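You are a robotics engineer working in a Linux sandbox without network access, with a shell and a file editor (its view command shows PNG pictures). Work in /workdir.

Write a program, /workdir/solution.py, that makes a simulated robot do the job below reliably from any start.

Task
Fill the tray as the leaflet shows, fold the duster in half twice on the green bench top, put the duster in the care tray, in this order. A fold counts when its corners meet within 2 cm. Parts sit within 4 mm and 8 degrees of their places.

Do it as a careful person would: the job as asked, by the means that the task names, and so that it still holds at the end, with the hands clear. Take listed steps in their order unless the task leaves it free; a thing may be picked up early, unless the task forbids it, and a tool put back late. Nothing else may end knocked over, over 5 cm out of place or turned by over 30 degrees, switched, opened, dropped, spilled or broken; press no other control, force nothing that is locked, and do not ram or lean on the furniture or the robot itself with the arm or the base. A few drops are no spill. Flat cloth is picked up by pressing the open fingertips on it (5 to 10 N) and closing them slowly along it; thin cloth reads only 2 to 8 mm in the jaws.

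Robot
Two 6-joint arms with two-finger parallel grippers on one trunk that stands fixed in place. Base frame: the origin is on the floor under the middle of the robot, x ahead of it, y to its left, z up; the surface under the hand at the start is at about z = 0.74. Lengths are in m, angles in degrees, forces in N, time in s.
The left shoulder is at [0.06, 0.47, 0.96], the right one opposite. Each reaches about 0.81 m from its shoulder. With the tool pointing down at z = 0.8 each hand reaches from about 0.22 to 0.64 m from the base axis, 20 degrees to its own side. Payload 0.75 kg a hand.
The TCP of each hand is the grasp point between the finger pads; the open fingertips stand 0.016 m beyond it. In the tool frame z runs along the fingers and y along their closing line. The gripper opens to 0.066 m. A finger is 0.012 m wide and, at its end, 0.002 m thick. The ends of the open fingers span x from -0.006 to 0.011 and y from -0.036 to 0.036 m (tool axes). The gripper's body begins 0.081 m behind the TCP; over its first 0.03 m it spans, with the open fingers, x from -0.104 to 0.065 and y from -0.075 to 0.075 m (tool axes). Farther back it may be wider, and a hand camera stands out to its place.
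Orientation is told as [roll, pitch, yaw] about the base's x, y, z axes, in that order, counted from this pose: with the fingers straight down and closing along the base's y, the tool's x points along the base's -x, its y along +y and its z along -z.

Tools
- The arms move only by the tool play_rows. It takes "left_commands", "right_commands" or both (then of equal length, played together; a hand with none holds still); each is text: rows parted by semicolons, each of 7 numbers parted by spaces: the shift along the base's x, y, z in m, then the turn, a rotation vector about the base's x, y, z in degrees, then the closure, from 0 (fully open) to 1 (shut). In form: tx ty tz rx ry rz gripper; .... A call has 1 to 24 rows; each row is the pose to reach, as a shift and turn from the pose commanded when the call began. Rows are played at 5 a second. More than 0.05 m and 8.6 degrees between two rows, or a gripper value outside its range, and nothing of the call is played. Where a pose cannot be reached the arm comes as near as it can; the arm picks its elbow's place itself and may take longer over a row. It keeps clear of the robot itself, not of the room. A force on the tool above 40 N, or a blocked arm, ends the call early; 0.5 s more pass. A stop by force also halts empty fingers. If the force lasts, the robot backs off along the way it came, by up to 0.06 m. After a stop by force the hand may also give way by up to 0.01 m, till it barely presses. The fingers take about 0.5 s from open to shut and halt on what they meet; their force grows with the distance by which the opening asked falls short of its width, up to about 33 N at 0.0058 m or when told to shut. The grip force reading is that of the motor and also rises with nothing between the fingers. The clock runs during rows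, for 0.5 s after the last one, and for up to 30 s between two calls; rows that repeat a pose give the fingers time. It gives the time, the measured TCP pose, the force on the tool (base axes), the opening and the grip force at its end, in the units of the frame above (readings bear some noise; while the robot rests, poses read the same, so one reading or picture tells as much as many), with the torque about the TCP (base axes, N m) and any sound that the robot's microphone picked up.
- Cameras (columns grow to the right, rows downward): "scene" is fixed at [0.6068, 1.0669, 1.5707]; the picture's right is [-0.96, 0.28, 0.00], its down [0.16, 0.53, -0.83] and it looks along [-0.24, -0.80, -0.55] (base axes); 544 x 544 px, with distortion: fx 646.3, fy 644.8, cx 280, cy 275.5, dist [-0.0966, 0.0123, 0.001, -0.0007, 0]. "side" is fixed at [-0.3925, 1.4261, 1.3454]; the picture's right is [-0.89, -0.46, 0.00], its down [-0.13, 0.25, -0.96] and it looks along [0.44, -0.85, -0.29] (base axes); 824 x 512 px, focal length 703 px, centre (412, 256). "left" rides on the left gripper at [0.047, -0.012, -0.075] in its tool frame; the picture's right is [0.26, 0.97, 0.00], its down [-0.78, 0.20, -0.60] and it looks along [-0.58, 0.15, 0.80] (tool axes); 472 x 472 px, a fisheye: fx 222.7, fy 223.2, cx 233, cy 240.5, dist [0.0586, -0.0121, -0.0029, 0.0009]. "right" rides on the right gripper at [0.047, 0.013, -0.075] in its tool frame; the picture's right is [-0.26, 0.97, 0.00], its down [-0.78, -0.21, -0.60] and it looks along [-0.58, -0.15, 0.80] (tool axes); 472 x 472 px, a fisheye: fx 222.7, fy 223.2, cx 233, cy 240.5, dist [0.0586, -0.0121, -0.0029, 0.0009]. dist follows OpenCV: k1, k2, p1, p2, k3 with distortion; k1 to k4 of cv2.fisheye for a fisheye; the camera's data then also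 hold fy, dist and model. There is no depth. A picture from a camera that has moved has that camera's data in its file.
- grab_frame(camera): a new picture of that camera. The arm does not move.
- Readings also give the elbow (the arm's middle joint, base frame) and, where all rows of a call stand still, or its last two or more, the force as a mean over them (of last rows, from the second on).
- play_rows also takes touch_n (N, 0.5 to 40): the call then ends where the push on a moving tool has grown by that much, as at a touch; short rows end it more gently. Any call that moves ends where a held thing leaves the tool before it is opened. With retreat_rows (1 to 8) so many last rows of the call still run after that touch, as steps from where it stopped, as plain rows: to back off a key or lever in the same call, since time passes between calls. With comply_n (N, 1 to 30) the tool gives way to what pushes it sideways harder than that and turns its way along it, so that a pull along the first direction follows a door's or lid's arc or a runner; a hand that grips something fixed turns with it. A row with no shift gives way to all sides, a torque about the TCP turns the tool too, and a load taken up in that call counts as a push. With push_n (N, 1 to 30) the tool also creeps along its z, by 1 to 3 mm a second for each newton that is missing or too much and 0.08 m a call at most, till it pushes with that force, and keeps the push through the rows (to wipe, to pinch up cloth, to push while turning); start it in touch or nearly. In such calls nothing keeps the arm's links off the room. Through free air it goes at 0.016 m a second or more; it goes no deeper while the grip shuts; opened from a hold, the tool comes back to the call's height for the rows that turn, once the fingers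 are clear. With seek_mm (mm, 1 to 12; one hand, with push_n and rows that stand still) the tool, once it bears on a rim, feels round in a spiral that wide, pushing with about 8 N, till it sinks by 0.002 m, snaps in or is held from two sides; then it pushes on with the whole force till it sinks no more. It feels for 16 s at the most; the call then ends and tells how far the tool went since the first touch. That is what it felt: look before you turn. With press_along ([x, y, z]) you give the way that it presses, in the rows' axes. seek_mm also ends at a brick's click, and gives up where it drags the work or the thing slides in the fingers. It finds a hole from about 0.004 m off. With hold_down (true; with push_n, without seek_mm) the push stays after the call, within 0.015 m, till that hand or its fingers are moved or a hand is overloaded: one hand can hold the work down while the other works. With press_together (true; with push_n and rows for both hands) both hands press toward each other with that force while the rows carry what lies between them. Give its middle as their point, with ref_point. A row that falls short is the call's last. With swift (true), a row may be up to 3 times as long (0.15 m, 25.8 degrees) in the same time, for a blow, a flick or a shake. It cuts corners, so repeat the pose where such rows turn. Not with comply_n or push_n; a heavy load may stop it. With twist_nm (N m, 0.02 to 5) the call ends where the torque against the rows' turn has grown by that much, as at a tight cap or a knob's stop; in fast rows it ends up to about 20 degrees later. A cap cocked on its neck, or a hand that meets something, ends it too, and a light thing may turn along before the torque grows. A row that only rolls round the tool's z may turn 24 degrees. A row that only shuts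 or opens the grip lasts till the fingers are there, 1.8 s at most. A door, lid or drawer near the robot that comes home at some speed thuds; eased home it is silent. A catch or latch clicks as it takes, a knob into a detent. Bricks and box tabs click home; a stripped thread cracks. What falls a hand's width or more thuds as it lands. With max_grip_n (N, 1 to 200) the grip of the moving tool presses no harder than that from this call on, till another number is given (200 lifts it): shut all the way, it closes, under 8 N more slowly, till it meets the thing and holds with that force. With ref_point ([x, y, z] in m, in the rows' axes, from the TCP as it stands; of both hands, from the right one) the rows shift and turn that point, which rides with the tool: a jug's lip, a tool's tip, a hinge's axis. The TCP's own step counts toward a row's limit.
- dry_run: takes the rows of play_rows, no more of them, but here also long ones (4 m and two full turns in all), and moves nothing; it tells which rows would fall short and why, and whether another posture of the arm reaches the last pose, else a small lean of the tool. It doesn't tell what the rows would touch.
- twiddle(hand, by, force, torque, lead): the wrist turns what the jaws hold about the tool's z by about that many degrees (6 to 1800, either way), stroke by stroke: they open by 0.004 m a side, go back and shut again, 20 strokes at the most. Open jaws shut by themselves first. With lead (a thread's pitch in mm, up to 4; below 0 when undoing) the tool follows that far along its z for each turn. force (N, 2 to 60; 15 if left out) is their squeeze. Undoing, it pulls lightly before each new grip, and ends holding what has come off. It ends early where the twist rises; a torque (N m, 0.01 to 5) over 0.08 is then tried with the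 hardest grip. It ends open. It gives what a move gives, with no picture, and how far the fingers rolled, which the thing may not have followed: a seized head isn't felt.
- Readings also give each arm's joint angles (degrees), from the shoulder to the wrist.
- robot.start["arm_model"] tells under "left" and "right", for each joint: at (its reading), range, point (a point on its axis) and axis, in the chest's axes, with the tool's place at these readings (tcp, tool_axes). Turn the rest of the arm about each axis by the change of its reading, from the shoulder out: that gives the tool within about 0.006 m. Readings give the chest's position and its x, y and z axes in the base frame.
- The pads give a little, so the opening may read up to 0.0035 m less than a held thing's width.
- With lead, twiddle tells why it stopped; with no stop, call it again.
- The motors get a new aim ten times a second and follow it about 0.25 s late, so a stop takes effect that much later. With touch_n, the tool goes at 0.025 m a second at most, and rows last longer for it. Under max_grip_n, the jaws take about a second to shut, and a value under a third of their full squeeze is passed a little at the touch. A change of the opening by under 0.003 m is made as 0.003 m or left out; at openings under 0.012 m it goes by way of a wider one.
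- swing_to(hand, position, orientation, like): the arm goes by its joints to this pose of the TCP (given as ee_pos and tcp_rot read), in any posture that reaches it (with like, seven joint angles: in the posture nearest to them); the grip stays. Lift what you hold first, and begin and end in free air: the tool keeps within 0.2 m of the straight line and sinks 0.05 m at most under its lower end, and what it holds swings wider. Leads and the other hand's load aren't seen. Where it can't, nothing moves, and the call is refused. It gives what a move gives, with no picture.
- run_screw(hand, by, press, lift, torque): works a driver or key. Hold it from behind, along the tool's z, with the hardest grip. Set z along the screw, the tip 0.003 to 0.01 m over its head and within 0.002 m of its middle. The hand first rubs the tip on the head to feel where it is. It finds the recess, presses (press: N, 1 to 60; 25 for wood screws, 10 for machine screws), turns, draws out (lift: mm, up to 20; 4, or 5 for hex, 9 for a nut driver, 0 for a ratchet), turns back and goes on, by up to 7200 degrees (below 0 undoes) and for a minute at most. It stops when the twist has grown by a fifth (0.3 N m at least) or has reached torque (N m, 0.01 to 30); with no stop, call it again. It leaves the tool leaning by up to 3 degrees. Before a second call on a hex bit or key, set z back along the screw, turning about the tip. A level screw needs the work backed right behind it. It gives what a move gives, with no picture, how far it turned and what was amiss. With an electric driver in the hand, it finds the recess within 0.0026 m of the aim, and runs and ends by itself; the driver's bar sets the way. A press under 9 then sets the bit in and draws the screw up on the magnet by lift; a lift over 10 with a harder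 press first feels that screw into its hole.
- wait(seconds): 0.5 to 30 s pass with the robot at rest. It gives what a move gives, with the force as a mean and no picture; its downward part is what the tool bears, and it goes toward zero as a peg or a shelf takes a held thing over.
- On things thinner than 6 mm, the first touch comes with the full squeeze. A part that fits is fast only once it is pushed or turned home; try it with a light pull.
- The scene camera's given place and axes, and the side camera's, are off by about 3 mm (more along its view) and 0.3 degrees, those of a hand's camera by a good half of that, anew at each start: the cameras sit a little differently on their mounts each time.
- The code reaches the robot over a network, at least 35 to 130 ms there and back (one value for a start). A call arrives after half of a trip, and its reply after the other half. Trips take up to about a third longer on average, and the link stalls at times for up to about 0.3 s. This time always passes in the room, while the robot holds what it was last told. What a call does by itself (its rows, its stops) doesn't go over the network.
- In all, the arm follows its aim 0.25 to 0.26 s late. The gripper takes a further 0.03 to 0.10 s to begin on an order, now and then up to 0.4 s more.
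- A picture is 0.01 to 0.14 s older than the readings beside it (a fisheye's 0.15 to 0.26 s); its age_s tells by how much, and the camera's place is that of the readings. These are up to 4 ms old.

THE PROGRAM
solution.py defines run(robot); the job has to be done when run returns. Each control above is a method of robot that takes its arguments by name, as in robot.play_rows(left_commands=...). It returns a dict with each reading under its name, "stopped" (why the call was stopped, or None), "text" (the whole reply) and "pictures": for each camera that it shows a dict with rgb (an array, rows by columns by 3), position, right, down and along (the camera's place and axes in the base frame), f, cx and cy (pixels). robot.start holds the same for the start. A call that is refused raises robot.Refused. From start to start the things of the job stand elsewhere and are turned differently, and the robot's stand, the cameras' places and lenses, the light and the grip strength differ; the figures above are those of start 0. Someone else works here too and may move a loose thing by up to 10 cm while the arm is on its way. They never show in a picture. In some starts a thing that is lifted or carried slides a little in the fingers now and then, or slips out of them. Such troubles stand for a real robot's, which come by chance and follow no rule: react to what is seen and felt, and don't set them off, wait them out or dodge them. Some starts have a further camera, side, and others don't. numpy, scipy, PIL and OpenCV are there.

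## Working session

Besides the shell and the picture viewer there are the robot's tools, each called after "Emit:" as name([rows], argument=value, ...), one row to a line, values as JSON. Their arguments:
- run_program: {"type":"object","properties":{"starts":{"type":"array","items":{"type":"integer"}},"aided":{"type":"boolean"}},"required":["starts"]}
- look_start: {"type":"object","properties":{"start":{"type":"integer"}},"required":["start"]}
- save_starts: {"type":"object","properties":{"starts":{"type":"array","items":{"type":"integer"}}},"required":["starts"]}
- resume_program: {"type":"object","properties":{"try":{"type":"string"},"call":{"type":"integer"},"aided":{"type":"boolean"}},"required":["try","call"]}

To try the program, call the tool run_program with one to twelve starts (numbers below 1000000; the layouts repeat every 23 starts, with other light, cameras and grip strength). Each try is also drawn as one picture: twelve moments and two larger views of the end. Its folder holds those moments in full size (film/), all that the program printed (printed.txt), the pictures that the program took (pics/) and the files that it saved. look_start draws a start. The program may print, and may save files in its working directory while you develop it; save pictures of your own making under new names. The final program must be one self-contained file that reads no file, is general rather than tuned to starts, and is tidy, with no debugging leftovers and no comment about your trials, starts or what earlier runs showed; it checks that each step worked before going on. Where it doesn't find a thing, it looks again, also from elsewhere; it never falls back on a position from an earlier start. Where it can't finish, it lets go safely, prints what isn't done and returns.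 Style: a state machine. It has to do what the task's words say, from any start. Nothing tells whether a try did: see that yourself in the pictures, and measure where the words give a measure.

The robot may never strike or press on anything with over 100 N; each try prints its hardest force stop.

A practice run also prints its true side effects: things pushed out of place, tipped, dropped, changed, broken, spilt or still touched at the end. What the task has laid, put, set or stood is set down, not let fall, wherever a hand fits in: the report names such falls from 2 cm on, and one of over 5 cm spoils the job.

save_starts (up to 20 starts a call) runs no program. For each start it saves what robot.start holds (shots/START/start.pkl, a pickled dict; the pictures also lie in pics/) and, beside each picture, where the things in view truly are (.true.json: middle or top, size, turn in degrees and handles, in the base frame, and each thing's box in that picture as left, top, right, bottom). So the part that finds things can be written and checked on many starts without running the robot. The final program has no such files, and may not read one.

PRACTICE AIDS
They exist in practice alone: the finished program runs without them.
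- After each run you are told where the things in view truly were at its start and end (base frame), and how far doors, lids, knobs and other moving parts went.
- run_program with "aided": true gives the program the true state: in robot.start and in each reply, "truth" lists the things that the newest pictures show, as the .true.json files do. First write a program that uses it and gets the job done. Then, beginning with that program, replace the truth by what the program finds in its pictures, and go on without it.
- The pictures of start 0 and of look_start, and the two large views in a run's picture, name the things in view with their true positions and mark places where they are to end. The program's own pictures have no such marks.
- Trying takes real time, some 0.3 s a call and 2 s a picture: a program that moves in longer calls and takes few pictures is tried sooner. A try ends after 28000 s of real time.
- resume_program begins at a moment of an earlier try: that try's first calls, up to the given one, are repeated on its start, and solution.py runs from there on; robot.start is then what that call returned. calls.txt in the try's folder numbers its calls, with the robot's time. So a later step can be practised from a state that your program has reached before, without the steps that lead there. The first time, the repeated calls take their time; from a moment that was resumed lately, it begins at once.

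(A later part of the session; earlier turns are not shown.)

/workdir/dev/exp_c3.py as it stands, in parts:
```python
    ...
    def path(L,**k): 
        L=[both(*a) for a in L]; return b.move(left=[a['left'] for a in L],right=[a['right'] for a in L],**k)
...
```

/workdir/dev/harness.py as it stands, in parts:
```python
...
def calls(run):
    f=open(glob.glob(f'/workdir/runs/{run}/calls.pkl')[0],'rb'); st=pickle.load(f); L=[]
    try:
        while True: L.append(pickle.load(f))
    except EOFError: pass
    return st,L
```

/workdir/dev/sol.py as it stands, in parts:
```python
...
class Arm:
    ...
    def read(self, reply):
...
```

```bash
cd /workdir; grep -E "RESULT|TROUBLE|SETBACK|confirm" runs/096_*/log.txt | cut -c1-230
```

```text
runs/096_start124/log.txt:285 599   RESULT REVIEW gape 42 gap 31 (  5  19  1) (-15  -4  4) ( -0   5  4) (  0 -10  1)
runs/096_start124/log.txt:302 632   RESULT REVIEW gape 40 gap 30 (  4  19  1) (-15  -4  4) ( -1   5  4) (  1 -11  1)
runs/096_start124/log.txt:324 676   RESULT gripped gap 40 (  6  28  1) (-12  -8  5) (  1   1  4) ( -1  -1  1)
runs/096_start124/log.txt:326 682   RESULT on the way [ 385. -432.  820.] gap 41 (  6  27  1) (-11 -10  5) ( -0   2  5) (  0  -2  1)
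runs/096_start124/log.txt:328 685   RESULT on the way [ 388. -544.  793.] gap 41 (  2  26 28) ( -3 -11 45) (  0   3 34) ( -0  -3 30)
runs/096_start124/log.txt:330 687   RESULT on the way [ 399. -632.  749.] gap 38 (  3  25  5) (-10 -10 10) (  6   3  8) ( -1  -3  5)
runs/096_start124/log.txt:337 695    confirm INSPECT GAPS 10:39 20:22 21:22 30:30 31:13 32:11
runs/096_start124/log.txt:337 695   RESULT STOWED crease gape 45 gap 39 (  2  25  5) (-10 -11 11) (  6   4  8) ( -1  -4  5)
runs/096_start125/log.txt:202 376 SETBACK right hand out of reach, approached as far as the arm can: row 2 (row 2: the arm can't take that pose from this posture; short by 0.015 m and 0.0 degr
runs/096_start125/log.txt:202 376 TROUBLE /dev/sol.py", line 1768, in carry
runs/096_start125/log.txt:387 711   RESULT REVIEW gape 59 gap 45 ( 11   5  5) (  8   6  1) ( -8  -5  1) (-20 -29  1)
runs/096_start125/log.txt:401 736   RESULT REVIEW gape 59 gap 45 ( 10   6  5) (  6   7  1) ( -9  -4  1) (-21 -27  1)
runs/096_start125/log.txt:421 774   RESULT gripped gap 45 (  8   8  6) (  5   8  1) ( -6  -6  1) (-18 -29  1)
runs/096_start125/log.txt:423 779   RESULT on the way [ 388. -434.  809.] gap 47 (  8   9  6) (  5  10  1) ( -7  -7  1) (-18 -29  1)
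runs/096_start125/log.txt:425 782   RESULT on the way [ 394. -588.  784.] gap 57 ( 13   7 50) ( 11  17 50) (-11  -8 46) (-25 -24 39)
runs/096_start125/log.txt:427 783   RESULT on the way [ 402. -649.  750.] gap 60 (  7  11 12) (  5  20  6) ( -7 -11  9) (-22 -34  6)
runs/096_start125/log.txt:434 791    confirm UNPACK GAPS 10:10 20:27 21:34 30:53 31:60 32:26
runs/096_start125/log.txt:434 791   RESULT STOWED corner gape 75 gap 60 (  8  11 12) (  7  19  7) ( -8 -11  8) (-21 -33  6)
runs/096_start126/log.txt:187 367 SETBACK left hand out of reach, approached as far as the arm can: row 1 (row 1: the arm can't take that pose from this posture; short by 0.027 m and 0.0 degre
runs/096_start126/log.txt:187 367 TROUBLE ^^^^^^
runs/096_start126/log.txt:275 546   RESULT REVIEW gape 29 gap 22 (  5   6  1) ( -3 -14  2) (-12  -1  1) (  3   1  2)
runs/096_start126/log.txt:290 575   RESULT REVIEW gape 10 gap 18 (  2   2  1) ( -4 -14  3) (-13   0  1) (  2   1  2)
runs/096_start126/log.txt:313 612   RESULT gripped gap 19 (  2   4  1) ( -2 -11  3) (-11   2  1) (  7  -2  4)
runs/096_start126/log.txt:315 616   RESULT on the way [ 374. -235.  818.] gap 20 (  2   1  1) ( -3 -12  3) (-10   4  1) (  9  -2  3)
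runs/096_start126/log.txt:317 619   RESULT on the way [ 381. -351.  792.] gap 24 (  3  -1  7) ( -4  -9 18) ( -8   2 11) (  6   0 31)
runs/096_start126/log.txt:319 621   RESULT on the way [ 392. -438.  754.] gap 21 ( -1  -0  6) (  1  -6  6) ( -9   3  7) ( 12  -0  9)
runs/096_start126/log.txt:326 634    confirm INSPECT GAPS 10:5 20:9 21:12 30:13 31:14 32:21
runs/096_start126/log.txt:326 634   RESULT STOWED crease gape 13 gap 21 ( -1  -1  6) ( -0  -6  6) ( -8   3  7) ( 13  -0  9)
runs/096_start128/log.txt:263 410 SETBACK the filler stick did not go into its pocket
runs/096_start128/log.txt:263 410 TROUBLE ]()
runs/096_start128/log.txt:280 439 SETBACK the filler stick did not go into its pocket
runs/096_start128/log.txt:280 439 TROUBLE ]()
runs/096_start129/log.txt:256 523   RESULT REVIEW gape 32 gap 24 ( -5  -2  1) (  5   2  9) (  5   8  8) (-11  -9  2)
runs/096_start129/log.txt:272 551   RESULT REVIEW gape 29 gap 20 ( -1  -2  1) (  1   2 10) (  3   8  7) ( -5 -10  2)
runs/096_start129/log.txt:291 586   RESULT gripped gap 20 ( -1  -3  1) (  1   3 10) (  1   8  6) ( -4 -11  2)
runs/096_start129/log.txt:293 589   RESULT on the way [ 379. -235.  807.] gap 20 (  0  -4  1) ( -0   4 10) ( -0   9  7) ( -2 -11  2)
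runs/096_start129/log.txt:295 592   RESULT on the way [ 391. -386.  784.] gap 17 ( -1  -2 31) (  1   2 42) ( -1   4 42) ( -6  -7 30)
runs/096_start129/log.txt:297 594   RESULT on the way [ 400. -449.  754.] gap 15 ( -0  -2  5) (  2   3 15) ( -2   4 14) ( -3  -8  6)
runs/096_start129/log.txt:304 601    confirm INSPECT GAPS 10:12 20:12 21:4 30:7 31:16 32:16
runs/096_start129/log.txt:304 601   RESULT STOWED corner gape 15 gap 16 (  0  -2  5) (  1   4 15) ( -2   5 14) ( -3  -9  6)
runs/096_start130/log.txt:278 502   RESULT REVIEW gape 21 gap 34 (  2   5  2) ( -2 -25 10) ( -3  -5  2) (  8   6  1)
runs/096_start130/log.txt:293 531   RESULT REVIEW gape 21 gap 34 ( -0   6  3) ( -3 -25 10) ( -5  -5  1) (  5   7  1)
runs/096_start130/log.txt:313 563   RESULT gripped gap 36 ( -1   9  2) (  1 -25 11) ( -5  -8  1) (  3  10  1)
runs/096_start130/log.txt:315 567   RESULT on the way [ 376. -233.  815.] gap 31 (  2   3  1) ( -4 -26  2) ( -9  -2  1) (  8   3  1)
runs/096_start130/log.txt:317 569   RESULT on the way [ 391. -343.  795.] gap 34 (  1   8 17) (  0 -26 22) (-14  -6 34) (  1   7 16)
runs/096_start130/log.txt:319 572   RESULT on the way [ 402. -429.  756.] gap 35 (  2   7  7) (  3 -27 15) ( -3  -6  6) ( -0   6  5)
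runs/096_start130/log.txt:326 579    confirm INSPECT GAPS 10:35 20:13 21:24 30:2 31:35 32:12
runs/096_start130/log.txt:326 579   RESULT STOWED crease gape 21 gap 35 (  1   7  7) (  3 -27 15) ( -3  -6  6) (  0   6  5)
runs/096_start132/log.txt:239 367 SETBACK stopped in row 10 (left hand): the held thing left the tool; the commanded pose is now the measured one
runs/096_start132/log.txt:239 367 TROUBLE sol.py", line 1493, in carry
runs/096_start133/log.txt:350 624   RESULT REVIEW gape 31 gap 25 (  1   4 11) (  3   3  1) (-15 -13  1) ( -1  -3 10)
runs/096_start133/log.txt:364 650   RESULT REVIEW gape 33 gap 25 ( -0   4 11) (  2   2  1) (-15 -14  1) ( -2  -2 10)
runs/096_start133/log.txt:383 680   RESULT gripped gap 23 (  2   0 12) (  4   6  1) (-14  -9  1) (  0  -2 12)
runs/096_start133/log.txt:385 683   RESULT on the way [ 378. -133.  804.] gap 23 (  1  -0 11) (  3  10  1) (-11  -8  1) ( -0  -1 11)
runs/096_start133/log.txt:387 685   RESULT on the way [ 397. -282.  785.] gap 82 ( -1 -18 52) ( 22  45  5) ( -4  14 52) (  4 -14 52)
runs/096_start133/log.txt:389 687   RESULT on the way [ 409. -344.  757.] gap 65 ( -1 -18 14) ( 25  40 24) ( -2  12  9) (  2 -12 16)
runs/096_start133/log.txt:396 695    confirm UNPACK GAPS 10:63 20:29 21:42 30:7 31:57 32:24
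runs/096_start133/log.txt:396 695   RESULT STOWED corner gape 41 gap 63 ( -1 -17 13) ( 25  40 23) ( -2  12  9) (  2 -12 15)
runs/096_start134/log.txt:347 636   RESULT REVIEW gape 20 gap 17 (  2  -4  1) (  3   7  6) ( -3   4  2) ( -1  -8  1)
runs/096_start134/log.txt:361 663   RESULT REVIEW gape 21 gap 16 (  2  -4  1) (  1   7  5) ( -4   4  2) ( -1  -8  1)
runs/096_start134/log.txt:383 698   RESULT gripped gap 14 (  1  -4  1) (  1   5  5) ( -5   4  2) ( -2  -8  1)
runs/096_start134/log.txt:385 701   RESULT on the way [ 375. -238.  815.] gap 14 (  4  -4  1) ( -1   4  7) ( -4   4  3) (  0  -9  1)
runs/096_start134/log.txt:387 704   RESULT on the way [ 383. -346.  795.] gap 16 ( -0  -2 21) (  1   2 34) ( -3   2 36) ( -1  -7 25)
runs/096_start134/log.txt:389 706   RESULT on the way [ 393. -438.  753.] gap 11 (  1  -2  5) (  1   3  9) ( -7   3  6) ( -1  -6  5)
runs/096_start134/log.txt:396 714    confirm INSPECT GAPS 10:6 20:10 21:9 30:4 31:10 32:11
runs/096_start134/log.txt:396 714   RESULT STOWED crease gape 13 gap 11 (  1  -2  5) (  0   3  9) ( -8   3  6) ( -0  -6  5)
runs/096_start135/log.txt:159 307 SETBACK the fingers missed the duster
runs/096_start135/log.txt:159 307 TROUBLE ^^^^^^^^^^^^^^^^^^^^^^^^^^^^^^^^^^
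```

```bash
cd /workdir; sed -n 1,40p dev/e46.py | cut -c1-220; cat dev/t65.py | cut -c1-220
```

```text
"""ways to mend a stack, then the new stow"""
from cy import *
N=int(os.path.basename(os.getcwd()).split('start')[1]) if 'start' in os.getcwd() else 0
def worst():
    c=corners(); return max(dist(p,q) for p in c for q in c)
def local(f,tag):
    c=corners(); R=turn(UP*f.facing); q=(c-np.r_[np.median(c[:,:2],0),BENCH_Z])@R*1e3
    log('  RESULT',tag,'gap %.0f'%(worst()*1e3),' '.join('(%3.0f %3.0f %2.0f)'%tuple(x) for x in q))
def see(f,tag):
    o=f.look(); a,b=o.side(f.facing); f.facing=heading(b-a)-90
    local(f,tag+' gape %.0f fit %.0f top %.0f'%(o.gape(f.facing)*1e3,o.misfit(SIDE/2,SIDE/2)*1e3,ev.REC.thing('duster')[0]['top_z']*1e3-740))
def stack_frame(f):
    start,corner=f.outline.side(f.facing+90); return pose(corner,turn(UP*heading(start-corner)))
def outlier(f):
    """the step that brings a corner that stands out back, in the stack's axes"""
    q=corners()@stack_frame(f)[:3,:3]; k=q[:,0].argmin(); rest=np.delete(q,k,0); step=(rest.mean(0)-q[k])*[1,1,0]
    return step if step[0]>0.008 and dist(step,0)>0.014 else None
def push(f,step):
    b,H,o=f.body,f.hands,f.outline; L,R=b.arms; F=stack_frame(f)
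    x,y=(loc:=(o.ring-F[:2,3])@F[:2,:2]).T; near=loc[(x<0.05)&(y>-0.06)]; outer=near[(near@along(160)[:2]).argmax()]
    closed=o.side(f.facing)[0]; spot=closed+F[:3,:3]@[-0.038,0.024,0]
    for lean in range(16,40,2):
        hands={R:over(spot,f.facing+90,lean+14),L:over(apply(F,np.r_[outer+[0.004,-0.008],0]),f.facing-90,lean)}
        if not clash(hands[R],shifted(hands[L],F[:3,:3]@step)) and not clash(hands[R],hands[L]): break
    log('   lean',lean)
    log('   clash',clash(*hands.values()),'step',step*1e3)
    b.go({a:[raised(a.pose,0.12),(shifted(h,UP*0.09),0.04 if a is R else 0.002)] for a,h in hands.items()})
    wide={R:0.04,L:0.002}
    b.go({a:[(shifted(h,UP*0.06),wide[a]),shifted(h,UP*0.03)] for a,h in hands.items()},rest=1)
    b.come_down(L,shifted(hands[L],UP*0.016),within=0.0012,tries=4)
    b.shift({a:[(h[:3,3]-a.pos)*(1 if a is R else UP)*s for s in (0.3,0.6,0.8,1)] for a,h in hands.items()}); H.level(hands,9)
    b.call('grab_frame',camera='left'); local(f,'held')
    goal=fingertips(L)+F[:3,:3]@(step-[0.002,0,0]); t0=fingertips(L)
    for _ in range(4):
        miss=(goal-fingertips(L))*[1,1,0]
        if dist(miss,0)<0.003: break
        b.shift({L:np.outer([0.3,0.6,1,1],miss),R:np.zeros((4,3))},push_n=9,press_along=DOWN)
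    b.call('grab_frame',camera='left'); local(f,'pushed %s'%((fingertips(L)-t0)*1e3))
    H.lift([L],0.02); H.lift(b.arms,0.06); see(f,'PUSH')
def iron(f):
"""stowed dusters: what confirm sees"""
from t43 import *
import re
ims=[]; S=[]
for d in sorted(sum((glob.glob('/workdir/runs/%s_*'%r) for r in sys.argv[1:]),[])):
    if not os.path.exists(d+'/cal.pkl'): continue
    ns=[(int(l.split()[0]),l.split('confirm')[1].strip()) for l in open(d+'/log.txt') if '  confirm ' in l]
    if not ns: continue
    st,L=calls(d[14:]); arms={h:Arm(h,st) for h in('left','right')}
    for h,(e,c) in pickle.load(open(d+'/cal.pkl','rb')).items(): arms[h].errors,arms[h].camera_shift=e,c
    tray=pickle.load(open(d+'/tray.pkl','rb'))
    for n,txt in ns:
        pics=[]
        for i,(name,k,rep) in enumerate(L[:n]):
            if 'left_ee_pos' in rep:
                for x in arms.values(): x.read(rep)
            if i>n-6 and name=='grab_frame' and k['camera']=='right':
                pics.append(Picture(rep['pictures'][k['camera']],arms[k['camera']])); c=np.array([t for t in rep['truth'] if t['name']=='duster'][0]['own_corners'])
        pics=pics[-2:]; fit=pics[-1].fit_tray(tray) or pics[-1].find_tray(); T=fit.frame if fit else tray
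        o=Outline(pics,TRAY.FLOOR)
        if not o.found: print(d,n,'none'); continue
        x,y=((o.ring-T[:2,3])@T[:2,:2]).T
        print(d[14:],n,'x %.0f %.0f y %.0f %.0f misfit %.0f gape %.0f area %.2f'%(x.min()*1e3,x.max()*1e3,y.min()*1e3,y.max()*1e3,o.misfit(SIDE/2,SIDE/2)*1e3,o.gape(-45)*1e3,o.area/SIDE**2),txt,flush=True)
        im,f=top(pics,o.middle,0.15)
        cv2.polylines(im,[np.array([f(q) for q in o.ring])],True,(0,0,255),1)
        for j,q in enumerate(c): cv2.circle(im,f(q),3,(255,0,0),1)
        cv2.putText(im,d[14:]+':%d'%n,(3,14),0,0.5,(255,0,255),2); ims.append(im)
wr(mont([cv2.resize(i,(375,375),interpolation=cv2.INTER_AREA) for i in ims[-16:]],4))
```

```bash
cd /workdir; cat > dev/t80.py <<'E'
import glob,os,collections,re
R=collections.defaultdict(list)
for d in sorted(glob.glob('/workdir/runs/*_start*')):
    fs=[f for f in glob.glob(d+'/pics/*')]
    if not fs or not os.path.exists(d+'/calls.txt'): continue
    t=[os.path.getmtime(f) for f in fs]
    l=open(d+'/calls.txt').read().strip().split('\n')[-1]
    R[os.path.basename(d)[:3]].append((max(t)-min(t),l[:40],len(fs)//2))
for k,v in list(R.items())[-45:]:
    v.sort(); print(k,len(v),'real %.0f..%.0f'%(v[0][0],v[-1][0]),v[-1][1:],)
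E
python3 dev/t80.py; grep -vE "RESULT" runs/096_start128/log.txt | cut -c1-200 | sed -n 1,90p
```

```text
052 1 real 0..0 ('263 467.4 s grab_frame', 11)
053 1 real 0..0 ('275 475.7 s grab_frame', 16)
054 1 real 0..0 ('273 478.8 s grab_frame', 15)
055 1 real 0..0 ('267 464.6 s play_rows', 12)
056 1 real 0..0 ('267 471.6 s grab_frame', 13)
057 1 real 0..0 ('302 531.6 s grab_frame', 17)
058 1 real 0..0 ('298 532.7 s play_rows', 9)
059 1 real 0..0 ('302 511.1 s play_rows', 23)
060 1 real 0..0 ('304 510.9 s play_rows', 23)
061 1 real 0..0 ('296 503.0 s play_rows', 23)
062 1 real 0..0 ('298 508.3 s play_rows', 15)
063 1 real 0..0 ('301 524.7 s play_rows', 15)
064 1 real 0..0 ('293 507.9 s play_rows', 15)
065 1 real 0..0 ('306 527.0 s grab_frame', 24)
066 1 real 0..0 ('276 481.1 s play_rows', 18)
067 12 real 0..0 ('940 1580.7 s play_rows', 258)
068 12 real 0..0 ('378 677.7 s play_rows', 75)
069 1 real 0..0 ('240 404.9 s grab_frame', 18)
070 1 real 0..0 ('235 384.1 s grab_frame', 17)
071 1 real 0..0 ('270 448.7 s grab_frame', 20)
072 1 real 0..0 ('232 391.3 s grab_frame', 11)
073 1 real 0..0 ('229 405.9 s grab_frame', 10)
074 1 real 0..0 ('209 368.6 s grab_frame', 6)
075 1 real 0..0 ('216 379.8 s grab_frame', 6)
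076 1 real 0..0 ('210 375.5 s grab_frame', 6)
077 1 real 0..0 ('232 390.5 s grab_frame', 18)
078 1 real 0..0 ('231 390.7 s play_rows', 16)
079 12 real 0..0 ('652 789.5 s play_rows', 267)
080 12 real 0..0 ('586 1044.6 s grab_frame', 123)
081 1 real 0..0 ('241 422.8 s grab_frame', 17)
082 1 real 0..0 ('250 453.0 s grab_frame', 15)
083 1 real 0..0 ('257 460.5 s grab_frame', 15)
084 12 real 0..0 ('687 1042.9 s play_rows', 183)
085 12 real 0..0 ('612 1160.2 s play_rows', 121)
086 1 real 0..0 ('157 275.8 s play_rows', 6)
087 1 real 0..0 ('248 412.9 s grab_frame', 33)
088 1 real 0..0 ('236 401.4 s grab_frame', 25)
089 1 real 0..0 ('225 375.5 s grab_frame', 24)
090 1 real 0..0 ('245 410.6 s grab_frame', 39)
091 1 real 0..0 ('216 363.4 s grab_frame', 24)
092 1 real 0..0 ('229 378.8 s grab_frame', 35)
093 1 real 0..0 ('247 408.9 s grab_frame', 33)
094 12 real 0..0 ('882 2552.2 s play_rows', 355)
095 12 real 0..0 ('70 126.7 s play_rows', 21)
096 12 real 0..0 ('434 791.2 s grab_frame', 93)
0 0 SURVEY
28 44    survey oi[449.5372 267.4564]0.75 fi[313.9512 166.7612]0.82 wa[319.8605 250.3406]0.82 fi[339.8379 316.1023]0.78 co[395.9065 355.7297]0.60 ca[ 430.1882 -378.3548]0.00
28 44 CHOOSE
30 46    choose wax tin left [319.8605 250.3406] yaw -100 lean 15 False
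30 46 PICK
35 56    come_down [-1.1455  0.3523  1.4545  0.0816  0.1635  0.163 ]
40 61    see_load [  3.8526  -0.0024  29.5389   0.4268 -14.9505   0.0799]
40 61 RELAY
42 64    see_load [  4.4003  -0.2562  29.4831   0.5859 -15.0318   0.0592]
44 69      stop stopped in row 7 (left hand): the force on the tool changed by as much as was asked; the commanded pose now li
48 73 CHOOSE
50 77    choose wax tin right [320.8536  19.4225] yaw 62 lean 0 True
50 77 PICK
56 88    come_down [-0.5664  0.8517 -1.2455 -0.2439  0.0709 -0.0689]
61 94    see_load [ 4.069   0.4627 31.5805 -0.4019 -0.2486 -0.0056]
61 94 INSERT
64 100    see_load [ 3.5099 -0.3693 31.7384 -0.0051 -0.6284 -0.0078]
66 106    come_down [-0.6356  0.6769 -0.6591  0.0485  0.3452  0.1746]
67 106    see_load [ 3.5863 -0.5321 31.5362 -0.0177 -0.6694 -0.0078]
68 108    come_down [ 0.7318 -0.0742  0.4328  0.0986  0.057  -0.2996]
69 108    see_load [ 3.488  -0.3254 31.786  -0.074  -0.6156 -0.0074]
70 110      stop stopped in row 6 (right hand): the force on the tool changed by as much as was asked; the commanded pose now l
70 110    in pocket [-0.0838 -0.0448  0.618 ]
73 115 CHECK
75 117    is_seated True
75 117 CHOOSE
77 120    choose oil bottle left [449.522  266.7445] yaw -28 lean 15 False
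77 120 PICK
83 130    come_down [ 0.0575 -1.6642  0.6529 -0.0983 -0.1873 -0.0672]
88 137    see_load [  3.5755  -0.2765  46.2445  -0.2546 -13.5763   0.0607]
88 137 RELAY
90 140    see_load [  3.9104   0.294   46.3376  -0.3879 -13.5582   0.0766]
92 144      stop stopped in row 7 (left hand): the force on the tool changed by as much as was asked; the commanded pose now li
96 148 CHOOSE
98 152    choose oil bottle right [379.2429 -22.067 ] yaw 55 lean 0 True
98 152 PICK
105 165    come_down [-0.2718  0.3181 -1.9632 -0.0711  0.1017 -0.2117]
110 172    see_load [ 1.1243  0.2166 43.1706  0.1998  1.1587 -0.0812]
110 172 INSERT
113 178    see_load [ 0.9402 -0.2756 42.9874  0.3491  0.8789 -0.0792]
116 186    come_down [-0.2517  0.2525  1.3154  0.0817  0.0098 -0.3636]
117 186    see_load [ 0.5825 -0.3177 43.4132  0.3972  0.8063 -0.0786]
118 188      stop stopped in row 6 (right hand): the force on the tool changed by as much as was asked; the commanded pose now l
118 188    in pocket [-0.8216  0.5815 -0.1411]
121 192 CHECK
123 194    is_seated True
123 194 CHOOSE
125 196    choose cork block left [395.2249 354.2239] yaw 26 lean 15 False
125 196 PICK
131 206    come_down [ 0.3653 -0.1578 -1.3462 -0.2094  0.1067  0.1466]
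136 211    see_load [  1.8845  -0.7331  31.2247   0.0074 -14.5741  -0.142 ]
136 211 RELAY
138 215    see_load [  2.0165  -0.0568  31.7585  -0.1886 -14.5458  -0.1169]
140 219      stop stopped in row 6 (left hand): the force on the tool changed by as much as was asked; the commanded pose now li
144 223 CHOOSE
146 227    choose cork block right [309.8239  29.2375] yaw 63 lean 0 True
146 227 PICK
152 238    come_down [-0.434   1.763   2.4856  0.3598 -0.2104 -0.0741]
157 244    see_load [ 4.2905  0.1891 33.1452  0.2963 -0.0535 -0.0297]
157 244 INSERT
160 250    see_load [ 4.0344  0.2991 32.7398  0.2158  0.1428 -0.0301]
162 256    come_down [ 0.6223  0.3251  0.9863  0.1054 -0.1838  0.1906]
163 256    see_load [ 4.2137  0.2724 32.9014  0.1673  0.042  -0.03  ]
164 258      stop stopped in row 6 (right hand): the force on the tool changed by as much as was asked; the commanded pose now l
164 258    in pocket [-0.1905  0.187  -0.0728]
167 262 CHECK
169 264    is_seated True
169 264 CHOOSE
171 267    choose filler stick left [313.8105 165.9985] yaw -50 lean 15 False
171 267 PICK
176 274    come_down [ 1.474  -0.9016  1.1561 -0.085   0.3322 -0.0452]
181 280    see_load [ -0.6562  -0.0887  37.8596   0.2147 -14.6986   0.2437]
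181 280 RELAY
183 282    see_load [ -0.7531  -0.1482  37.739    0.1447 -14.8047   0.2529]
185 286      stop stopped in row 6 (left hand): the force on the tool changed by as much as was asked; the commanded pose now li
189 290 CHOOSE
191 294    choose filler stick right [302.6084  31.4857] yaw 64 lean 0 True
191 294 PICK
198 307    come_down [-1.6494 -1.45   -3.6545 -0.3577  0.3382  0.016 ]
203 313    see_load [ 3.2238  0.427  39.9015  0.1532 -0.3093  0.0467]
203 313 INSERT
206 319    see_load [ 2.7635 -0.2184 38.6877 -0.0009 -0.2599  0.047 ]
209 328    come_down [ 0.3964 -0.4806 -0.2657  0.0804 -0.29    0.0106]
210 328    see_load [ 3.289   0.0676 37.658  -0.004   0.065   0.047 ]
211 330      stop stopped in row 6 (right hand): the force on the tool changed by as much as was asked; the commanded pose now l
211 330    in pocket [1.3269 0.6377 3.1592]
214 334 CHECK
216 336    is_seated True
216 336 CHOOSE
218 338    choose filler stick left [338.9558 314.413 ] yaw -29 lean 15 False
```

```bash
cd /workdir; cat src/s4_parts.py
```

```text
# ---------------------------------------------------------------- the states

class State(Enum):
    SURVEY = auto()
    CHOOSE = auto()
    SEARCH = auto()
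    RETRIEVE = auto()
    PICK = auto()
    RELAY = auto()
    INSERT = auto()
    CHECK = auto()
    INSPECT = auto()
    REGROUP = auto()
    SPREAD = auto()
    DRAG = auto()
    HANG = auto()
    SMOOTH = auto()
    SLIDE = auto()
    FOLD = auto()
    PEEL = auto()
    REVIEW = auto()
    STOW = auto()
    CONFIRM = auto()
    UNPACK = auto()
    RECOVER = auto()
    DONE = auto()


class Filling:
    """Puts the parts into their pockets. Only the right hand reaches the tray, so the left one hands parts on by the bench."""

    # Where each hand looks from: x, y, height, yaw and lean.
    VIEWS = {"left": [(0.33, 0.42, 0.21, -15, 0), (0.52, 0.44, 0.21, 25, 10), (0.50, 0.24, 0.23, -45, 10),
                      (0.32, 0.25, 0.18, 15, -5), (0.33, 0.08, 0.21, -60, 0), (0.44, 0.03, 0.23, -20, 20)],
             "right": [(0.42, 0.0, 0.23, 25, 15), (0.33, -0.14, 0.19, 55, 0), (0.45, -0.27, 0.25, 0, 0), (0.38, -0.5, 0.25, -25, 0)]}

    def __init__(self, body, site):
        self.body, self.site = body, site
        self.arm, self.mark, self.grasp = body.left, None, None
        self.fallen = None        # the frame of a part that is to be retrieved
        self.direct = False       # whether the planned grasp suits the pocket
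        self.spurned = []         # spots (x, y, radius) where the held part could not be put down
        self.searches = self.tries = 0
        self.refuted = False      # whether a close look has shown that the next part does not stand in its pocket

    @property
    def part(self):
        return TRAY.POCKETS[self.site.steps[0]][0]

    @property
    def missing(self):
        """Whether fewer parts of the next kind are known to stand on the bench than the leaflet asks for."""
        return sum(mark.shape is self.part for mark in self.site.parts) < self.site.wanted.count(self.part)

    def tour(self, arm, shift=(0, 0), turned=0):
        self.body.park(self.body.other(arm))
        for x, y, height, yaw, lean in self.VIEWS[arm.side]:
            self.body.move({arm: [raised(arm.pose, 0.145), (tool(at(np.add((x, y), shift), height), yaw + turned, lean), FULL_OPEN)]}, rest=1)
            yield

    def survey(self):
        """Finds the things, and with them how the hands truly stand."""
        body, site = self.body, self.site
        for arm in body.arms:
            for _ in self.tour(arm):
                if not arm.camera_shift.any():
                    shift = body.picture(arm).camera_shift()
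                    arm.camera_shift = arm.camera_shift if shift is None else shift
                site.look(arm, hunt=arm is body.right and not site.tray and arm.pos[1] < -0.2)
        if not site.tray:
            raise Setback("the tray was not found")
        for x, height, yaw in ((0.08, 0.15, 30), (-0.03, 0.2, -20)):
            body.travel(body.right, tool(apply(site.tray.frame, [x, 0, height]), yaw, 5))
            site.look(body.right, hunt=True)
        return State.CHOOSE

    def opening(self, part):
        return min(FULL_OPEN, 2 * part.radius + 0.026)

    @staticmethod
    def room(hand, opening, obstacles):
        """How far the open gripper keeps from the obstacles, up to an ample distance."""
        near = obstacles[np.linalg.norm(obstacles[:, :2] - hand[:2, 3], axis=1) < 0.2]
        points = apply(hand, Fingers(opening).bulk())[:, None]
        aside = np.linalg.norm(points[..., :2] - near[:, :2], axis=2) - near[:, 2]
        return np.maximum(aside, points[..., 2] - BENCH_Z - near[:, 3]).min(initial=0.025)

    def grasps(self, arm, pos, leans, obstacles):
        """The grasps of the part that stands at pos, as far as in reach, best first: the room round the fingers, and the pose."""
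        rated = []
        for rank, lean in enumerate(leans):
            for side in range(-75, 76, 15):
                yaw = arm.azimuth(pos) + side
                hand = tool(pos + UP * self.part.grip + 0.003 * along(yaw), yaw, lean)
                if arm.reaches(hand) and arm.reaches(shifted(hand, UP * 0.1)):
                    room = self.room(hand, self.opening(self.part), obstacles)
                    rated.append((room - 0.00006 * abs(side) - 0.003 * rank, room, hand))
        return [r[1:] for r in sorted(rated, key=lambda r: -r[0])]

    def pocket_lean(self):
        """The least lean with which the right hand reaches the pocket."""
        seat = self.site.tray.frame @ TRAY.seat(self.site.steps[0])
        hand = lambda lean: seat @ tool(UP * (self.part.grip + 0.05), 0, lean)
        return next((lean for lean in range(0, 35, 5) if self.body.right.reaches(hand(lean))), 35)

    def choose(self):
        """Picks the next part of the leaflet, a hand and a grasp."""
        body, site = self.body, self.site
        if not site.steps:
            return State.CONFIRM if site.stowed else State.INSPECT
        if self.missing:
            return State.SEARCH
        self.mark = mark = max((m for m in site.parts if m.shape is self.part), key=lambda m: (min(m.quality, 0.5), -m.pos[1]))
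        leans = (15, 25, 35, 45, 0, 55)
        options = [(min(room, 0.012) + bonus, arm, hand, bonus > 0)
                   for arm, choice, bonus in ((body.right, [self.pocket_lean()], 0.005), (body.left, leans, 0), (body.right, leans, -0.002))
                   for room, hand in self.grasps(arm, mark.pos, choice, site.obstacles(mark))]
        for _, self.arm, self.grasp, self.direct in sorted(options, key=lambda o: -o[0])[:25]:
            body.park(body.other(self.arm))
            if body.can_reach(self.arm, self.grasp):
                return State.PICK
        raise Setback(f"the {self.part.name} is out of reach")

    def views(self, sign):
        """Pictures of the bench and the tray, first by the hand that worked last."""
        body, site = self.body, self.site
        yield site.look(self.arm)[0]
        for arm in (self.arm, body.other(self.arm)):
            if arm is body.right:
                body.park(body.left)
                yield site.view_tray(0.04, 20 * sign)
                yield site.view_tray(-0.06, -20 * sign)
            for _ in self.tour(arm, (0.02 * sign, 0.04 * sign), 20 * sign):
                yield site.look(arm)[0]

    def search(self):
        """Looks for a missing part, each time from other places; it may have fallen over or into the tray."""
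        self.searches += 1
        seat = self.site.tray.frame @ TRAY.seat(self.site.steps[0])
        for picture in self.views((-1) ** self.searches):
            if not self.missing:
                return State.CHOOSE
            self.fallen = self.site.find_fallen(picture, self.part)
            if self.fallen is not None:
                seated = dist(self.fallen[:2, 3], seat[:2, 3]) < 0.006 and tilt(self.fallen) < 45
                return State.CHECK if seated and not self.refuted else State.RETRIEVE
        raise Setback(f"the {self.part.name} was not found")

    def fallen_grasps(self, frame):
        """The grasps of a fallen part, best first: hand, pose, the width between the jaws, and whether it can be stood up from there.

        To stand it up, the fingers slant toward its foot; otherwise it is first taken to a better place."""
        part, obstacles, options = self.part, self.site.obstacles(seated=True), []
        top, breadth = heading(frame[:3, 2]), 2 * part.radius
        holds = [(top + spin, lean, breadth, part.grip - 0.008) for spin in (0, 180) for lean in (0, 15, 30)]
        holds += [(top + spin, lean, part.height, part.height / 2) for spin in (90, -90) for lean in (0, 15) if part.height < FULL_OPEN - 0.01]
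        holds += [(top, -35, breadth, part.grip - 0.006)] * bool(self.site.from_tray(frame[None, :2, 3])[0] > 0)
        for arm in self.body.arms:
            if tilt(frame) < 45:
                options += [(room, arm, hand, breadth, True) for room, hand in self.grasps(arm, frame[:3, 3], (15, 25, 35, 45), obstacles)[:3]]
                continue
            for yaw, lean, width, height in holds:
                hand = tool(apply(frame, UP * height) + 0.003 * along(yaw), yaw, lean)
                hand = hand @ pose(-UP * max(0.0, TIP + (0.002 - part.radius) / np.cos(np.radians(lean))))
                if abs(wrap(yaw - arm.azimuth(hand[:3, 3]))) < (150 if lean < 0 else 100) and arm.reaches(hand) and arm.reaches(shifted(hand, UP * 0.08)):
                    room = self.room(hand, min(FULL_OPEN, width + 0.022), obstacles)
                    merit = 0.02 * (lean < 0 and room > 0.006) - 0.004 * (width != breadth) - 0.00005 * abs(lean)
                    options.append((min(room, 0.012) + merit, arm, hand, width, lean < 0))
        return [option[1:] for option in sorted(options, key=lambda option: -option[0])]

    def retrieve(self):
        """Picks up a fallen part."""
        body, site, part = self.body, self.site, self.part
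        for _ in range(4):
            planned = self.fallen
            for self.arm, grasp, width, stands in self.fallen_grasps(planned):
                body.park(body.other(self.arm))
                above = tool(grasp[:3, 3] + UP * 0.15, self.arm.azimuth(grasp[:3, 3]), 10)
                body.travel(self.arm, above)
                if body.can_reach(self.arm, grasp):
                    break
            else:
                raise Setback(f"the {part.name} is out of reach")
            body.travel(self.arm, raised(grasp, 0.1), level=0.1)
            self.fallen = site.find_fallen(site.look(self.arm)[0], part, planned)
            if self.fallen is None:
                raise Setback(f"the {part.name} is not where it seemed to be")
            miss = offset(planned, self.fallen)
            if dist(miss[:3], 0) < 0.012 and dist(miss[3:], 0) < 15:
                grasp = self.fallen @ inverse(planned) @ grasp
                body.go({self.arm: [(shifted(grasp, UP * 0.06), min(FULL_OPEN, width + 0.022))]}, step=0.02)
                self.seize(grasp, self.fallen, width, 0.02 + part.radius + (part.height - part.grip) * (tilt(planned) < 45))
                site.load.lying, self.direct = not stands, False
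                self.carry([shifted(site.load.pose, UP * 0.05)], step=0.015)
                return State.RELAY
        raise Setback(f"the {part.name} does not keep still")

    def still_there(self, planned):
        """Looks whether the chosen part stands where the grasp was planned."""
        seen = [m for m in self.site.look(self.arm)[1] if m.shape is self.part and dist(m.pos, planned) < 0.012]
        if seen:
            self.mark = seen[0]
        return bool(seen)

    def pick(self):
        body, site, arm, part = self.body, self.site, self.arm, self.part
        planned, back = self.mark.pos, along(heading(self.grasp[:3, 1]) + 90)
        body.travel(arm, shifted(self.grasp, UP * (part.height - part.grip + 0.08) + 0.01 * back))
        seen = self.still_there(planned)
        if seen or self.mark in site.parts:
            above = shifted(self.grasp, self.mark.pos - planned + UP * (part.height - part.grip + TIP + 0.012))
            body.go({arm: [(above, self.opening(part))]}, step=0.02, rest=1)
            seen = self.still_there(planned)
        if not seen:
            site.parts = [m for m in site.parts if m is not self.mark]
            body.go({arm: [raised(arm.pose, 0.17)]}, rest=1)
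            site.look(arm)
            return State.CHOOSE
        grasp = shifted(self.grasp, self.mark.pos - planned)
        site.parts.remove(self.mark)
        self.seize(grasp, pose(self.mark.pos), 2 * part.radius, part.height - part.grip + TIP + 0.005)
        self.carry([shifted(site.load.pose, UP * 0.035)], step=0.015)
        site.look(arm)
        return State.INSERT if self.direct else State.RELAY

    def seize(self, grasp, frame, width, clearance):
        """Comes down gently on the part in this frame, from so far above the grasp, and shuts the fingers on it."""
        body, arm, part = self.body, self.arm, self.part
        body.come_down(arm, shifted(grasp, UP * clearance), within=0.002, tries=3)
        if not body.move({arm: [shifted(grasp, UP * 0.008)]}, step=0.005, touch_n=6):
            body.move({arm: [shifted(grasp, UP * 0.001)]}, step=0.004, touch_n=6)
        if tilt(frame) > 45 and arm.pos[2] > grasp[2, 3] + 0.001:
            body.move({arm: [shifted(grasp, -UP * 0.002)]}, step=0.003, touch_n=6)
        if dist(arm.pos, grasp[:3, 3]) > 0.007:
            raise Setback(f"the fingers met something at the {part.name}")
        body.grip({arm: 0}, rest=3)
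        if tilt(frame) < 45:
            frame = pose(frame[:3, 3], turn(UP * (heading(grasp[:3, 1]) - 90)))
        frame = inverse(arm.pose) @ frame
        frame[1, 3] *= width == part.height
        self.site.load, self.refuted = Load(arm, part, frame, width), False
        if abs(arm.width - width + 0.001) > 0.005:
            raise Setback(f"the fingers missed the {part.name}")

    def carry(self, frames, **options):
        """Takes the held part through these poses."""
        load = self.site.load
        self.body.go({load.arm: [load.hand_for(frame) for frame in frames]}, rest=1, **options)
        if not load.gripped:
            raise Setback(f"the {load.part.name} slipped out of the fingers")

    def carry_over(self, frames):
        """Carries the part to these poses in turn, just clear of all that stands in the way."""
        load = self.site.load
        obstacles = self.site.obstacles(seated=self.site.from_tray(load.pose[None, :2, 3])[0] < 0.03)
        frames = [load.pose if tilt(load.pose) > 45 else pose(load.pose[:3, 3], turn(UP * heading(load.pose[:3, 0])))] + frames
        aside = np.min([from_line(obstacles[:, :2], a[:2, 3], b[:2, 3]) for a, b in zip(frames, frames[1:])], axis=0) - obstacles[:, 2]
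        reach = load.part.radius + 0.025 + 0.6 * np.maximum(obstacles[:, 3] - 0.03, 0)
        level = obstacles[aside < reach, 3].max(initial=0.005) + 0.03
        self.carry([raised(frame, level) for frame in frames], step=0.03)

    def resting(self, spot):
        """The held part's pose on the bench at a spot. One that cannot be stood up yet lies across the arm's way."""
        load = self.site.load
        outward = load.arm.azimuth(spot)
        if not load.lying:
            return pose(spot, turn(UP * outward))
        frames = [pose(spot + UP * load.part.radius, turn(UP * (outward + side)) @ LYING) @ pose(-UP * load.part.height / 2) for side in (90, -90)]
        return max(frames, key=lambda frame: frame[:3, 2] @ load.pose[:3, 2] - 3 * load.hand_for(frame)[:3, 0] @ along(outward))

    def free_spot(self):
        """A pose for the held part on the bare bench, where its hand can leave it and it can be taken on.

        A spot that needs a straight wrist is the last choice, since the arm is clumsy there."""
        site, load, right = self.site, self.site.load, self.body.right
        x, y = site.CELLS.T
        spots, obstacles = site.CELLS[site.bare & (x > 0.275) & (x < 0.5) & (y > -0.35) & (y < 0.2)], site.obstacles(seated=True)
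        taken = np.vstack([obstacles[:, :3], np.c_[site.CELLS, 0 * x][~site.bare & (x < 0.6) & (np.abs(y + 0.07) < 0.36)], *self.spurned])
        room = (np.linalg.norm(spots[:, None] - taken[:, :2], axis=2) - taken[:, 2]).min(axis=1) - load.part.radius
        score = np.minimum(room, 0.06) - 0.05 * np.linalg.norm(spots - load.pose[:2, 3], axis=1)
        lean, straight = self.pocket_lean(), None
        for spot in map(at, spots[[i for i in np.argsort(-score) if room[i] > 0.01]]):
            frame = self.resting(spot)
            hand, onward = load.hand_for(frame), tool(spot + UP * (load.part.grip + 0.1), right.azimuth(spot), lean)
            if load.arm.reaches(load.hand_for(raised(frame, 0.11))) and load.arm.stretch(hand) > 0.25:
                suits = any(option[3] for option in self.fallen_grasps(frame)[:1]) if load.lying else right.stretch(onward) < right.LONGEST - 0.012
                if suits and self.room(hand, load.opening, obstacles) > 0.003:
                    if all(abs(load.arm.as_read(raised(hand, h), load.arm.joints)[1][4]) > 12 for h in (0, 0.1)):
                        return frame
                    straight = frame if straight is None else straight
        if straight is not None:
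            return straight
        raise Setback("there is no free spot on the bench")

    def relay(self):
        """Puts the held part down where it can be taken on."""
        site, load = self.site, self.site.load
        for _ in range(3):
            spot = self.free_spot()
            self.spurned = self.spurned[-3:] + [[*spot[:2, 3], 0.01]]
            self.carry_over([spot])
            site.look(load.arm)
            if from_line(site.obstacles()[:, :2], spot[:2, 3], spot[:2, 3]).min() > load.part.radius + 0.02:
                break
        self.set_down(spot)
        self.spurned = []
        site.look(load.arm)
        return State.CHOOSE

    def set_down(self, spot):
        body, site, load = self.body, self.site, self.site.load
        self.carry([shifted(spot, UP * 0.03), shifted(spot, UP * 0.012)], step=0.015)
        for _ in range(3):
            body.move({load.arm: [load.hand_for(shifted(spot, -UP * 0.008))]}, step=0.004, touch_n=4)
            if load.pose[2, 3] < spot[2, 3] + 0.004:
                break
        self.let_go(load.opening)

    def let_go(self, width):
        body, load = self.body, self.site.load
        body.grip({load.arm: width}, rest=2)
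        self.site.load = None
        rise = load.part.height - load.part.grip + TIP + 0.03
        body.shift({load.arm: [UP * h for h in np.linspace(0, rise, 7)[1:]]})
        body.go({load.arm: [(raised(load.arm.pose, 0.145), FULL_OPEN)]}, rest=1)

    def seat(self):
        """Looks for the tray, from higher up if need be, and gives the pose of the part in its pocket."""
        site = self.site
        site.look(self.body.right)
        if site.tray_seen is not None:
            return site.tray_seen @ TRAY.seat(site.steps[0])
        for back in (0.08, 0.16):
            self.carry([raised(site.load.pose, 0.12), pose(apply(site.tray.frame, [0.11 - back, 0, 0.18]))])
            site.look(self.body.right, hunt=True)
            if site.tray_seen is not None:
                return None
        raise Setback("the tray is not in sight")

    def insert(self):
        body, site, load = self.body, self.site, self.site.load
        arm = load.arm
        hover = shifted(site.tray.frame @ TRAY.seat(site.steps[0]), UP * 0.05)
        if dist(load.pose[:2, 3], hover[:2, 3]) > 0.02:
            self.carry_over([shifted(hover, -0.09 * site.tray.frame[:3, 0])])
        self.carry([hover], step=0.02)
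        for attempt in range(4):
            seat = self.seat()
            if seat is None or dist(seat[:2, 3], load.pose[:2, 3]) > 0.02:
                return State.INSERT
            if attempt and dist(apply(inverse(seat), load.pose[:3, 3])[:2], 0) < 0.0007 + 0.0002 * attempt:
                break
            body.come_down(arm, load.hand_for(seat @ pose(UP * (TRAY.DEPTH + 0.004))))
        site.tray_touched = True
        rest = lambda: apply(inverse(seat), load.pose[:3, 3])[2]
        body.shift({arm: [-seat[:3, 2] * depth for depth in np.arange(0.004, rest() + 0.009, 0.004)]}, touch_n=5)
        self.tries += 1
        if rest() > 0.0075 and load.gripped and self.tries % 3 == 0:
            body.grip({arm: 0}, rest=3, push_n=8, seek_mm=3)
        if rest() > 0.0075 or not load.gripped:
            body.shift({arm: [UP * 0.015, UP * 0.03, UP * 0.04]})
            raise Setback(f"the {load.part.name} did not go into its pocket")
        self.tries = 0
        self.let_go(min(FULL_OPEN, 2 * load.part.radius + 0.0105))
        return State.CHECK

    def is_seated(self, picture, step):
        seat = self.site.tray_seen @ TRAY.seat(step)
        fit = picture.fit(Sunk(TRAY.POCKETS[step][0]), seat, [0.002, 0.002, 0.004, 3, 3, 0.01], (5, 3, 2), picture.clear)
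        miss = inverse(seat) @ fit.frame
        return fit.good(0.5, 15) and dist(miss[:3, 3], 0) < 0.004 and tilt(miss) < 6

    def unseated(self, steps):
        """Looks into the pockets of these steps; gives those in which no part stands."""
        site, arm, left = self.site, self.body.right, list(steps)
        self.body.park(self.body.left)
        for step in steps:
            x, y = TRAY.POCKETS[step][1]
            for back, aside, yaw in ((0.035, 0, 0), (0.06, -0.03, 25), (0.02, 0.03, -25)):
                if step in left:
                    self.body.travel(arm, site.tray.frame @ tool([x - back, y + aside, 0.135], yaw, 10), level=0.13)
                    picture, _ = site.look(arm, hunt=True)
                    left = [other for other in left if site.tray_seen is None or not self.is_seated(picture, other)]
        return left

    def check(self):
        """Looks whether the part stands in its pocket."""
        step, self.arm = self.site.steps.pop(0), self.body.right
        self.refuted = bool(self.unseated([step]))
        if self.refuted:
            self.site.steps.insert(0, step)
            raise Setback(f"the {self.part.name} does not stand in its pocket")
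        return State.CHOOSE

    def inspect(self):
        """Looks whether all parts still stand in their pockets."""
        site, self.arm = self.site, self.body.right
        site.steps = self.unseated(site.filled)
        if site.steps:
            raise Setback(f"the {self.part.name} no longer stands in its pocket")
        return State.DONE if site.stowed else State.SPREAD

    def regroup(self):
        """After a setback: goes on with a part that is still held, or clears the hands and looks again."""
        body, site, load = self.body, self.site, self.site.load
        if load and load.gripped and abs(load.arm.width - load.width) < 0.006:
            body.move({load.arm: [load.hand_for(raised(load.pose, 0.055))]}, step=0.02)
            return State.INSERT if self.direct else State.RELAY
        site.load = None
        if load and load.gripped:
            body.grip({load.arm: FULL_OPEN}, rest=2)
        for arm in body.arms:
            body.unwind(arm)
        site.look(self.arm)
        return State.CHOOSE if site.tray else State.SURVEY

    def leave(self):
        """Puts down a part that is still held."""
        load = self.site.load
        if load and load.gripped:
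            spot = self.free_spot()
            self.carry_over([spot])
            self.set_down(spot)
```

```bash
cd /workdir; grep -vE "RESULT" runs/096_start128/log.txt | cut -c1-200 | sed -n 91,160p; echo ------; grep -n -B8 -A14 "SETBACK" runs/096_start132/log.txt | cut -c1-200
```

```text
218 338 PICK
224 347    come_down [ 1.7313 -0.692  -1.2374 -0.0856  0.2622 -0.0126]
229 353    see_load [  3.3073  -0.0119  39.1136   0.1742 -15.0978   0.1232]
229 353 RELAY
231 356    see_load [  3.5844  -0.1919  38.9341   0.2326 -15.268    0.1157]
233 360      stop stopped in row 6 (left hand): the force on the tool changed by as much as was asked; the commanded pose now li
237 364 CHOOSE
239 368    choose filler stick right [303.4248  26.8635] yaw 64 lean 0 True
239 368 PICK
245 379    come_down [ 0.2359  1.3429  0.0803 -0.0513  0.0225  0.1304]
250 385    see_load [ 1.6157  0.6188 41.1197  0.1187 -0.3659 -0.305 ]
250 385 INSERT
253 391    see_load [ 1.4032  0.2924 40.1919 -0.0211 -0.6219 -0.3043]
257 402    come_down [ 0.4399  0.5799  0.0626  0.1667  0.0666 -0.0447]
258 402    see_load [ 2.0589  0.1989 39.4993 -0.159   0.3339 -0.3034]
260 407    come_down [ 0.6339  0.0754  0.4441 -0.208  -0.184  -0.1348]
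261 407    see_load [ 1.953  -0.1148 39.2342 -0.1905 -0.429  -0.3045]
262 409      stop stopped in row 4 (right hand): the force on the tool changed by as much as was asked; the commanded pose now l
262 409    in pocket [ 0.8434  0.5475 13.9988]
263 410 SETBACK the filler stick did not go into its pocket
263 410 TROUBLE ]()
                     ~~~~~~~~~~~~~~~~~~~^^
  File "/workdir/dev/ev.py", line 27, in g
    try: return getattr(h.__self__,h.__name__)() if hasattr(h,'__self__') else h()
                ~~~~~~~~~~~~~~~~~~~~~~~~~~~~~~^^
  File "/workdir/dev/sol.py", line 1607, in insert
    raise Setback(f"the {load.part.name} did not go into its pocket")
sol.Setback: the filler stick did not go into its pocket

263 410 REGROUP
264 411 INSERT
266 412    see_load [ 1.7317 -0.1551 38.9902 -0.1528 -0.6516 -0.305 ]
269 420    come_down [ 0.7925 -0.1281  0.4789  0.0815 -0.0231 -0.0422]
270 420    see_load [ 2.3384 -0.04   38.201  -0.1977 -0.4486 -0.3045]
274 430    come_down [-0.3438 -0.7802 -0.8008  0.2457  0.053   0.098 ]
275 430    see_load [ 2.2951 -0.1625 38.4253 -0.2762 -0.9504 -0.3051]
277 436    come_down [ 0.2608 -0.4951  0.8685 -0.0389  0.0913 -0.1593]
278 436    see_load [ 2.5237  0.3786 37.69   -0.3565 -0.6515 -0.3037]
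279 437      stop stopped in row 4 (right hand): the force on the tool changed by as much as was asked; the commanded pose now l
279 437    in pocket [-2.4217  0.1087 14.0529]
280 439 SETBACK the filler stick did not go into its pocket
280 439 TROUBLE ]()
                     ~~~~~~~~~~~~~~~~~~~^^
  File "/workdir/dev/ev.py", line 27, in g
    try: return getattr(h.__self__,h.__name__)() if hasattr(h,'__self__') else h()
                ~~~~~~~~~~~~~~~~~~~~~~~~~~~~~~^^
  File "/workdir/dev/sol.py", line 1607, in insert
    raise Setback(f"the {load.part.name} did not go into its pocket")
sol.Setback: the filler stick did not go into its pocket

280 439 REGROUP
281 439 INSERT
283 440    see_load [ 3.0653  0.097  38.2109 -0.3146 -0.7508 -0.3042]
285 446    come_down [-0.0119 -0.2095  1.2906 -0.0702 -0.1824 -0.1317]
286 446    see_load [ 2.768   0.1586 37.9389 -0.2086 -1.342  -0.3065]
289 454    come_down [-0.0139 -0.3977 -0.4441  0.0675  0.1745  0.0191]
290 454    see_load [ 2.3313  0.215  37.796  -0.1838 -1.9916 -0.308 ]
291 457    come_down [ 0.4535 -0.5422  1.7397  0.0221 -0.1168 -0.3147]
292 457    see_load [ 2.2825  0.095  38.0461 -0.1474 -2.0914 -0.3088]
294 459    see_load [ 1.6281  0.1735 38.7844 -0.0241 -2.1668 -0.3111]
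294 459 INSERT
297 463    see_load [ 1.7141  0.2937 38.6407  0.0117 -2.4367 -0.3118]
300 471    come_down [-0.1712 -0.086  -0.0983 -0.141   0.007  -0.1387]
301 471    see_load [ 1.7724  0.1324 38.2105 -0.0161 -2.3489 -0.3113]
302 474      stop stopped in row 6 (right hand): the force on the tool changed by as much as was asked; the commanded pose now l
302 474    in pocket [ 0.0328 -0.7492  1.8506]
305 478 CHECK
307 479    is_seated True
307 479 CHOOSE
307 479 INSPECT
------
91-226 349    is_seated True
92-226 349 CHOOSE
93-228 352    choose filler stick left [294.7468 343.5547] yaw -28 lean 15 False
94-228 352 PICK
95-233 358    come_down [ 1.1451  0.575   0.2521 -0.0841 -0.3242 -0.025 ]
96-238 364    see_load [  3.167   -0.124   40.6859   0.1676 -15.5434  -0.4696]
97-238 364 RELAY
98-239 367      stop stopped in row 10 (left hand): the held thing left the tool; the commanded pose is now the measured one
99:239 367 SETBACK stopped in row 10 (left hand): the held thing left the tool; the commanded pose is now the measured one
100-239 367 TROUBLE sol.py", line 1493, in carry
101-    self.body.go({load.arm: [load.hand_for(frame) for frame in frames]}, rest=1, **options)
102-    ~~~~~~~~~~~~^^^^^^^^^^^^^^^^^^^^^^^^^^^^^^^^^^^^^^^^^^^^^^^^^^^^^^^^^^^^^^^^^^^^^^^^^^^
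103-  File "/workdir/dev/sol.py", line 856, in go
104-    raise Setback(stop)
105-sol.Setback: stopped in row 10 (left hand): the held thing left the tool; the commanded pose is now the measured one
106-
107-239 367 REGROUP
108-242 370 CHOOSE
109-243 370    choose filler stick left [299.3108 178.165 ] yaw -51 lean 15 False
110-243 370 PICK
111-248 377    come_down [0.8869 1.405  0.06   0.1199 0.465  0.2587]
112-253 382    see_load [  2.5407   0.1527  39.7008   0.175  -15.2437  -0.2234]
113-253 382 RELAY
```

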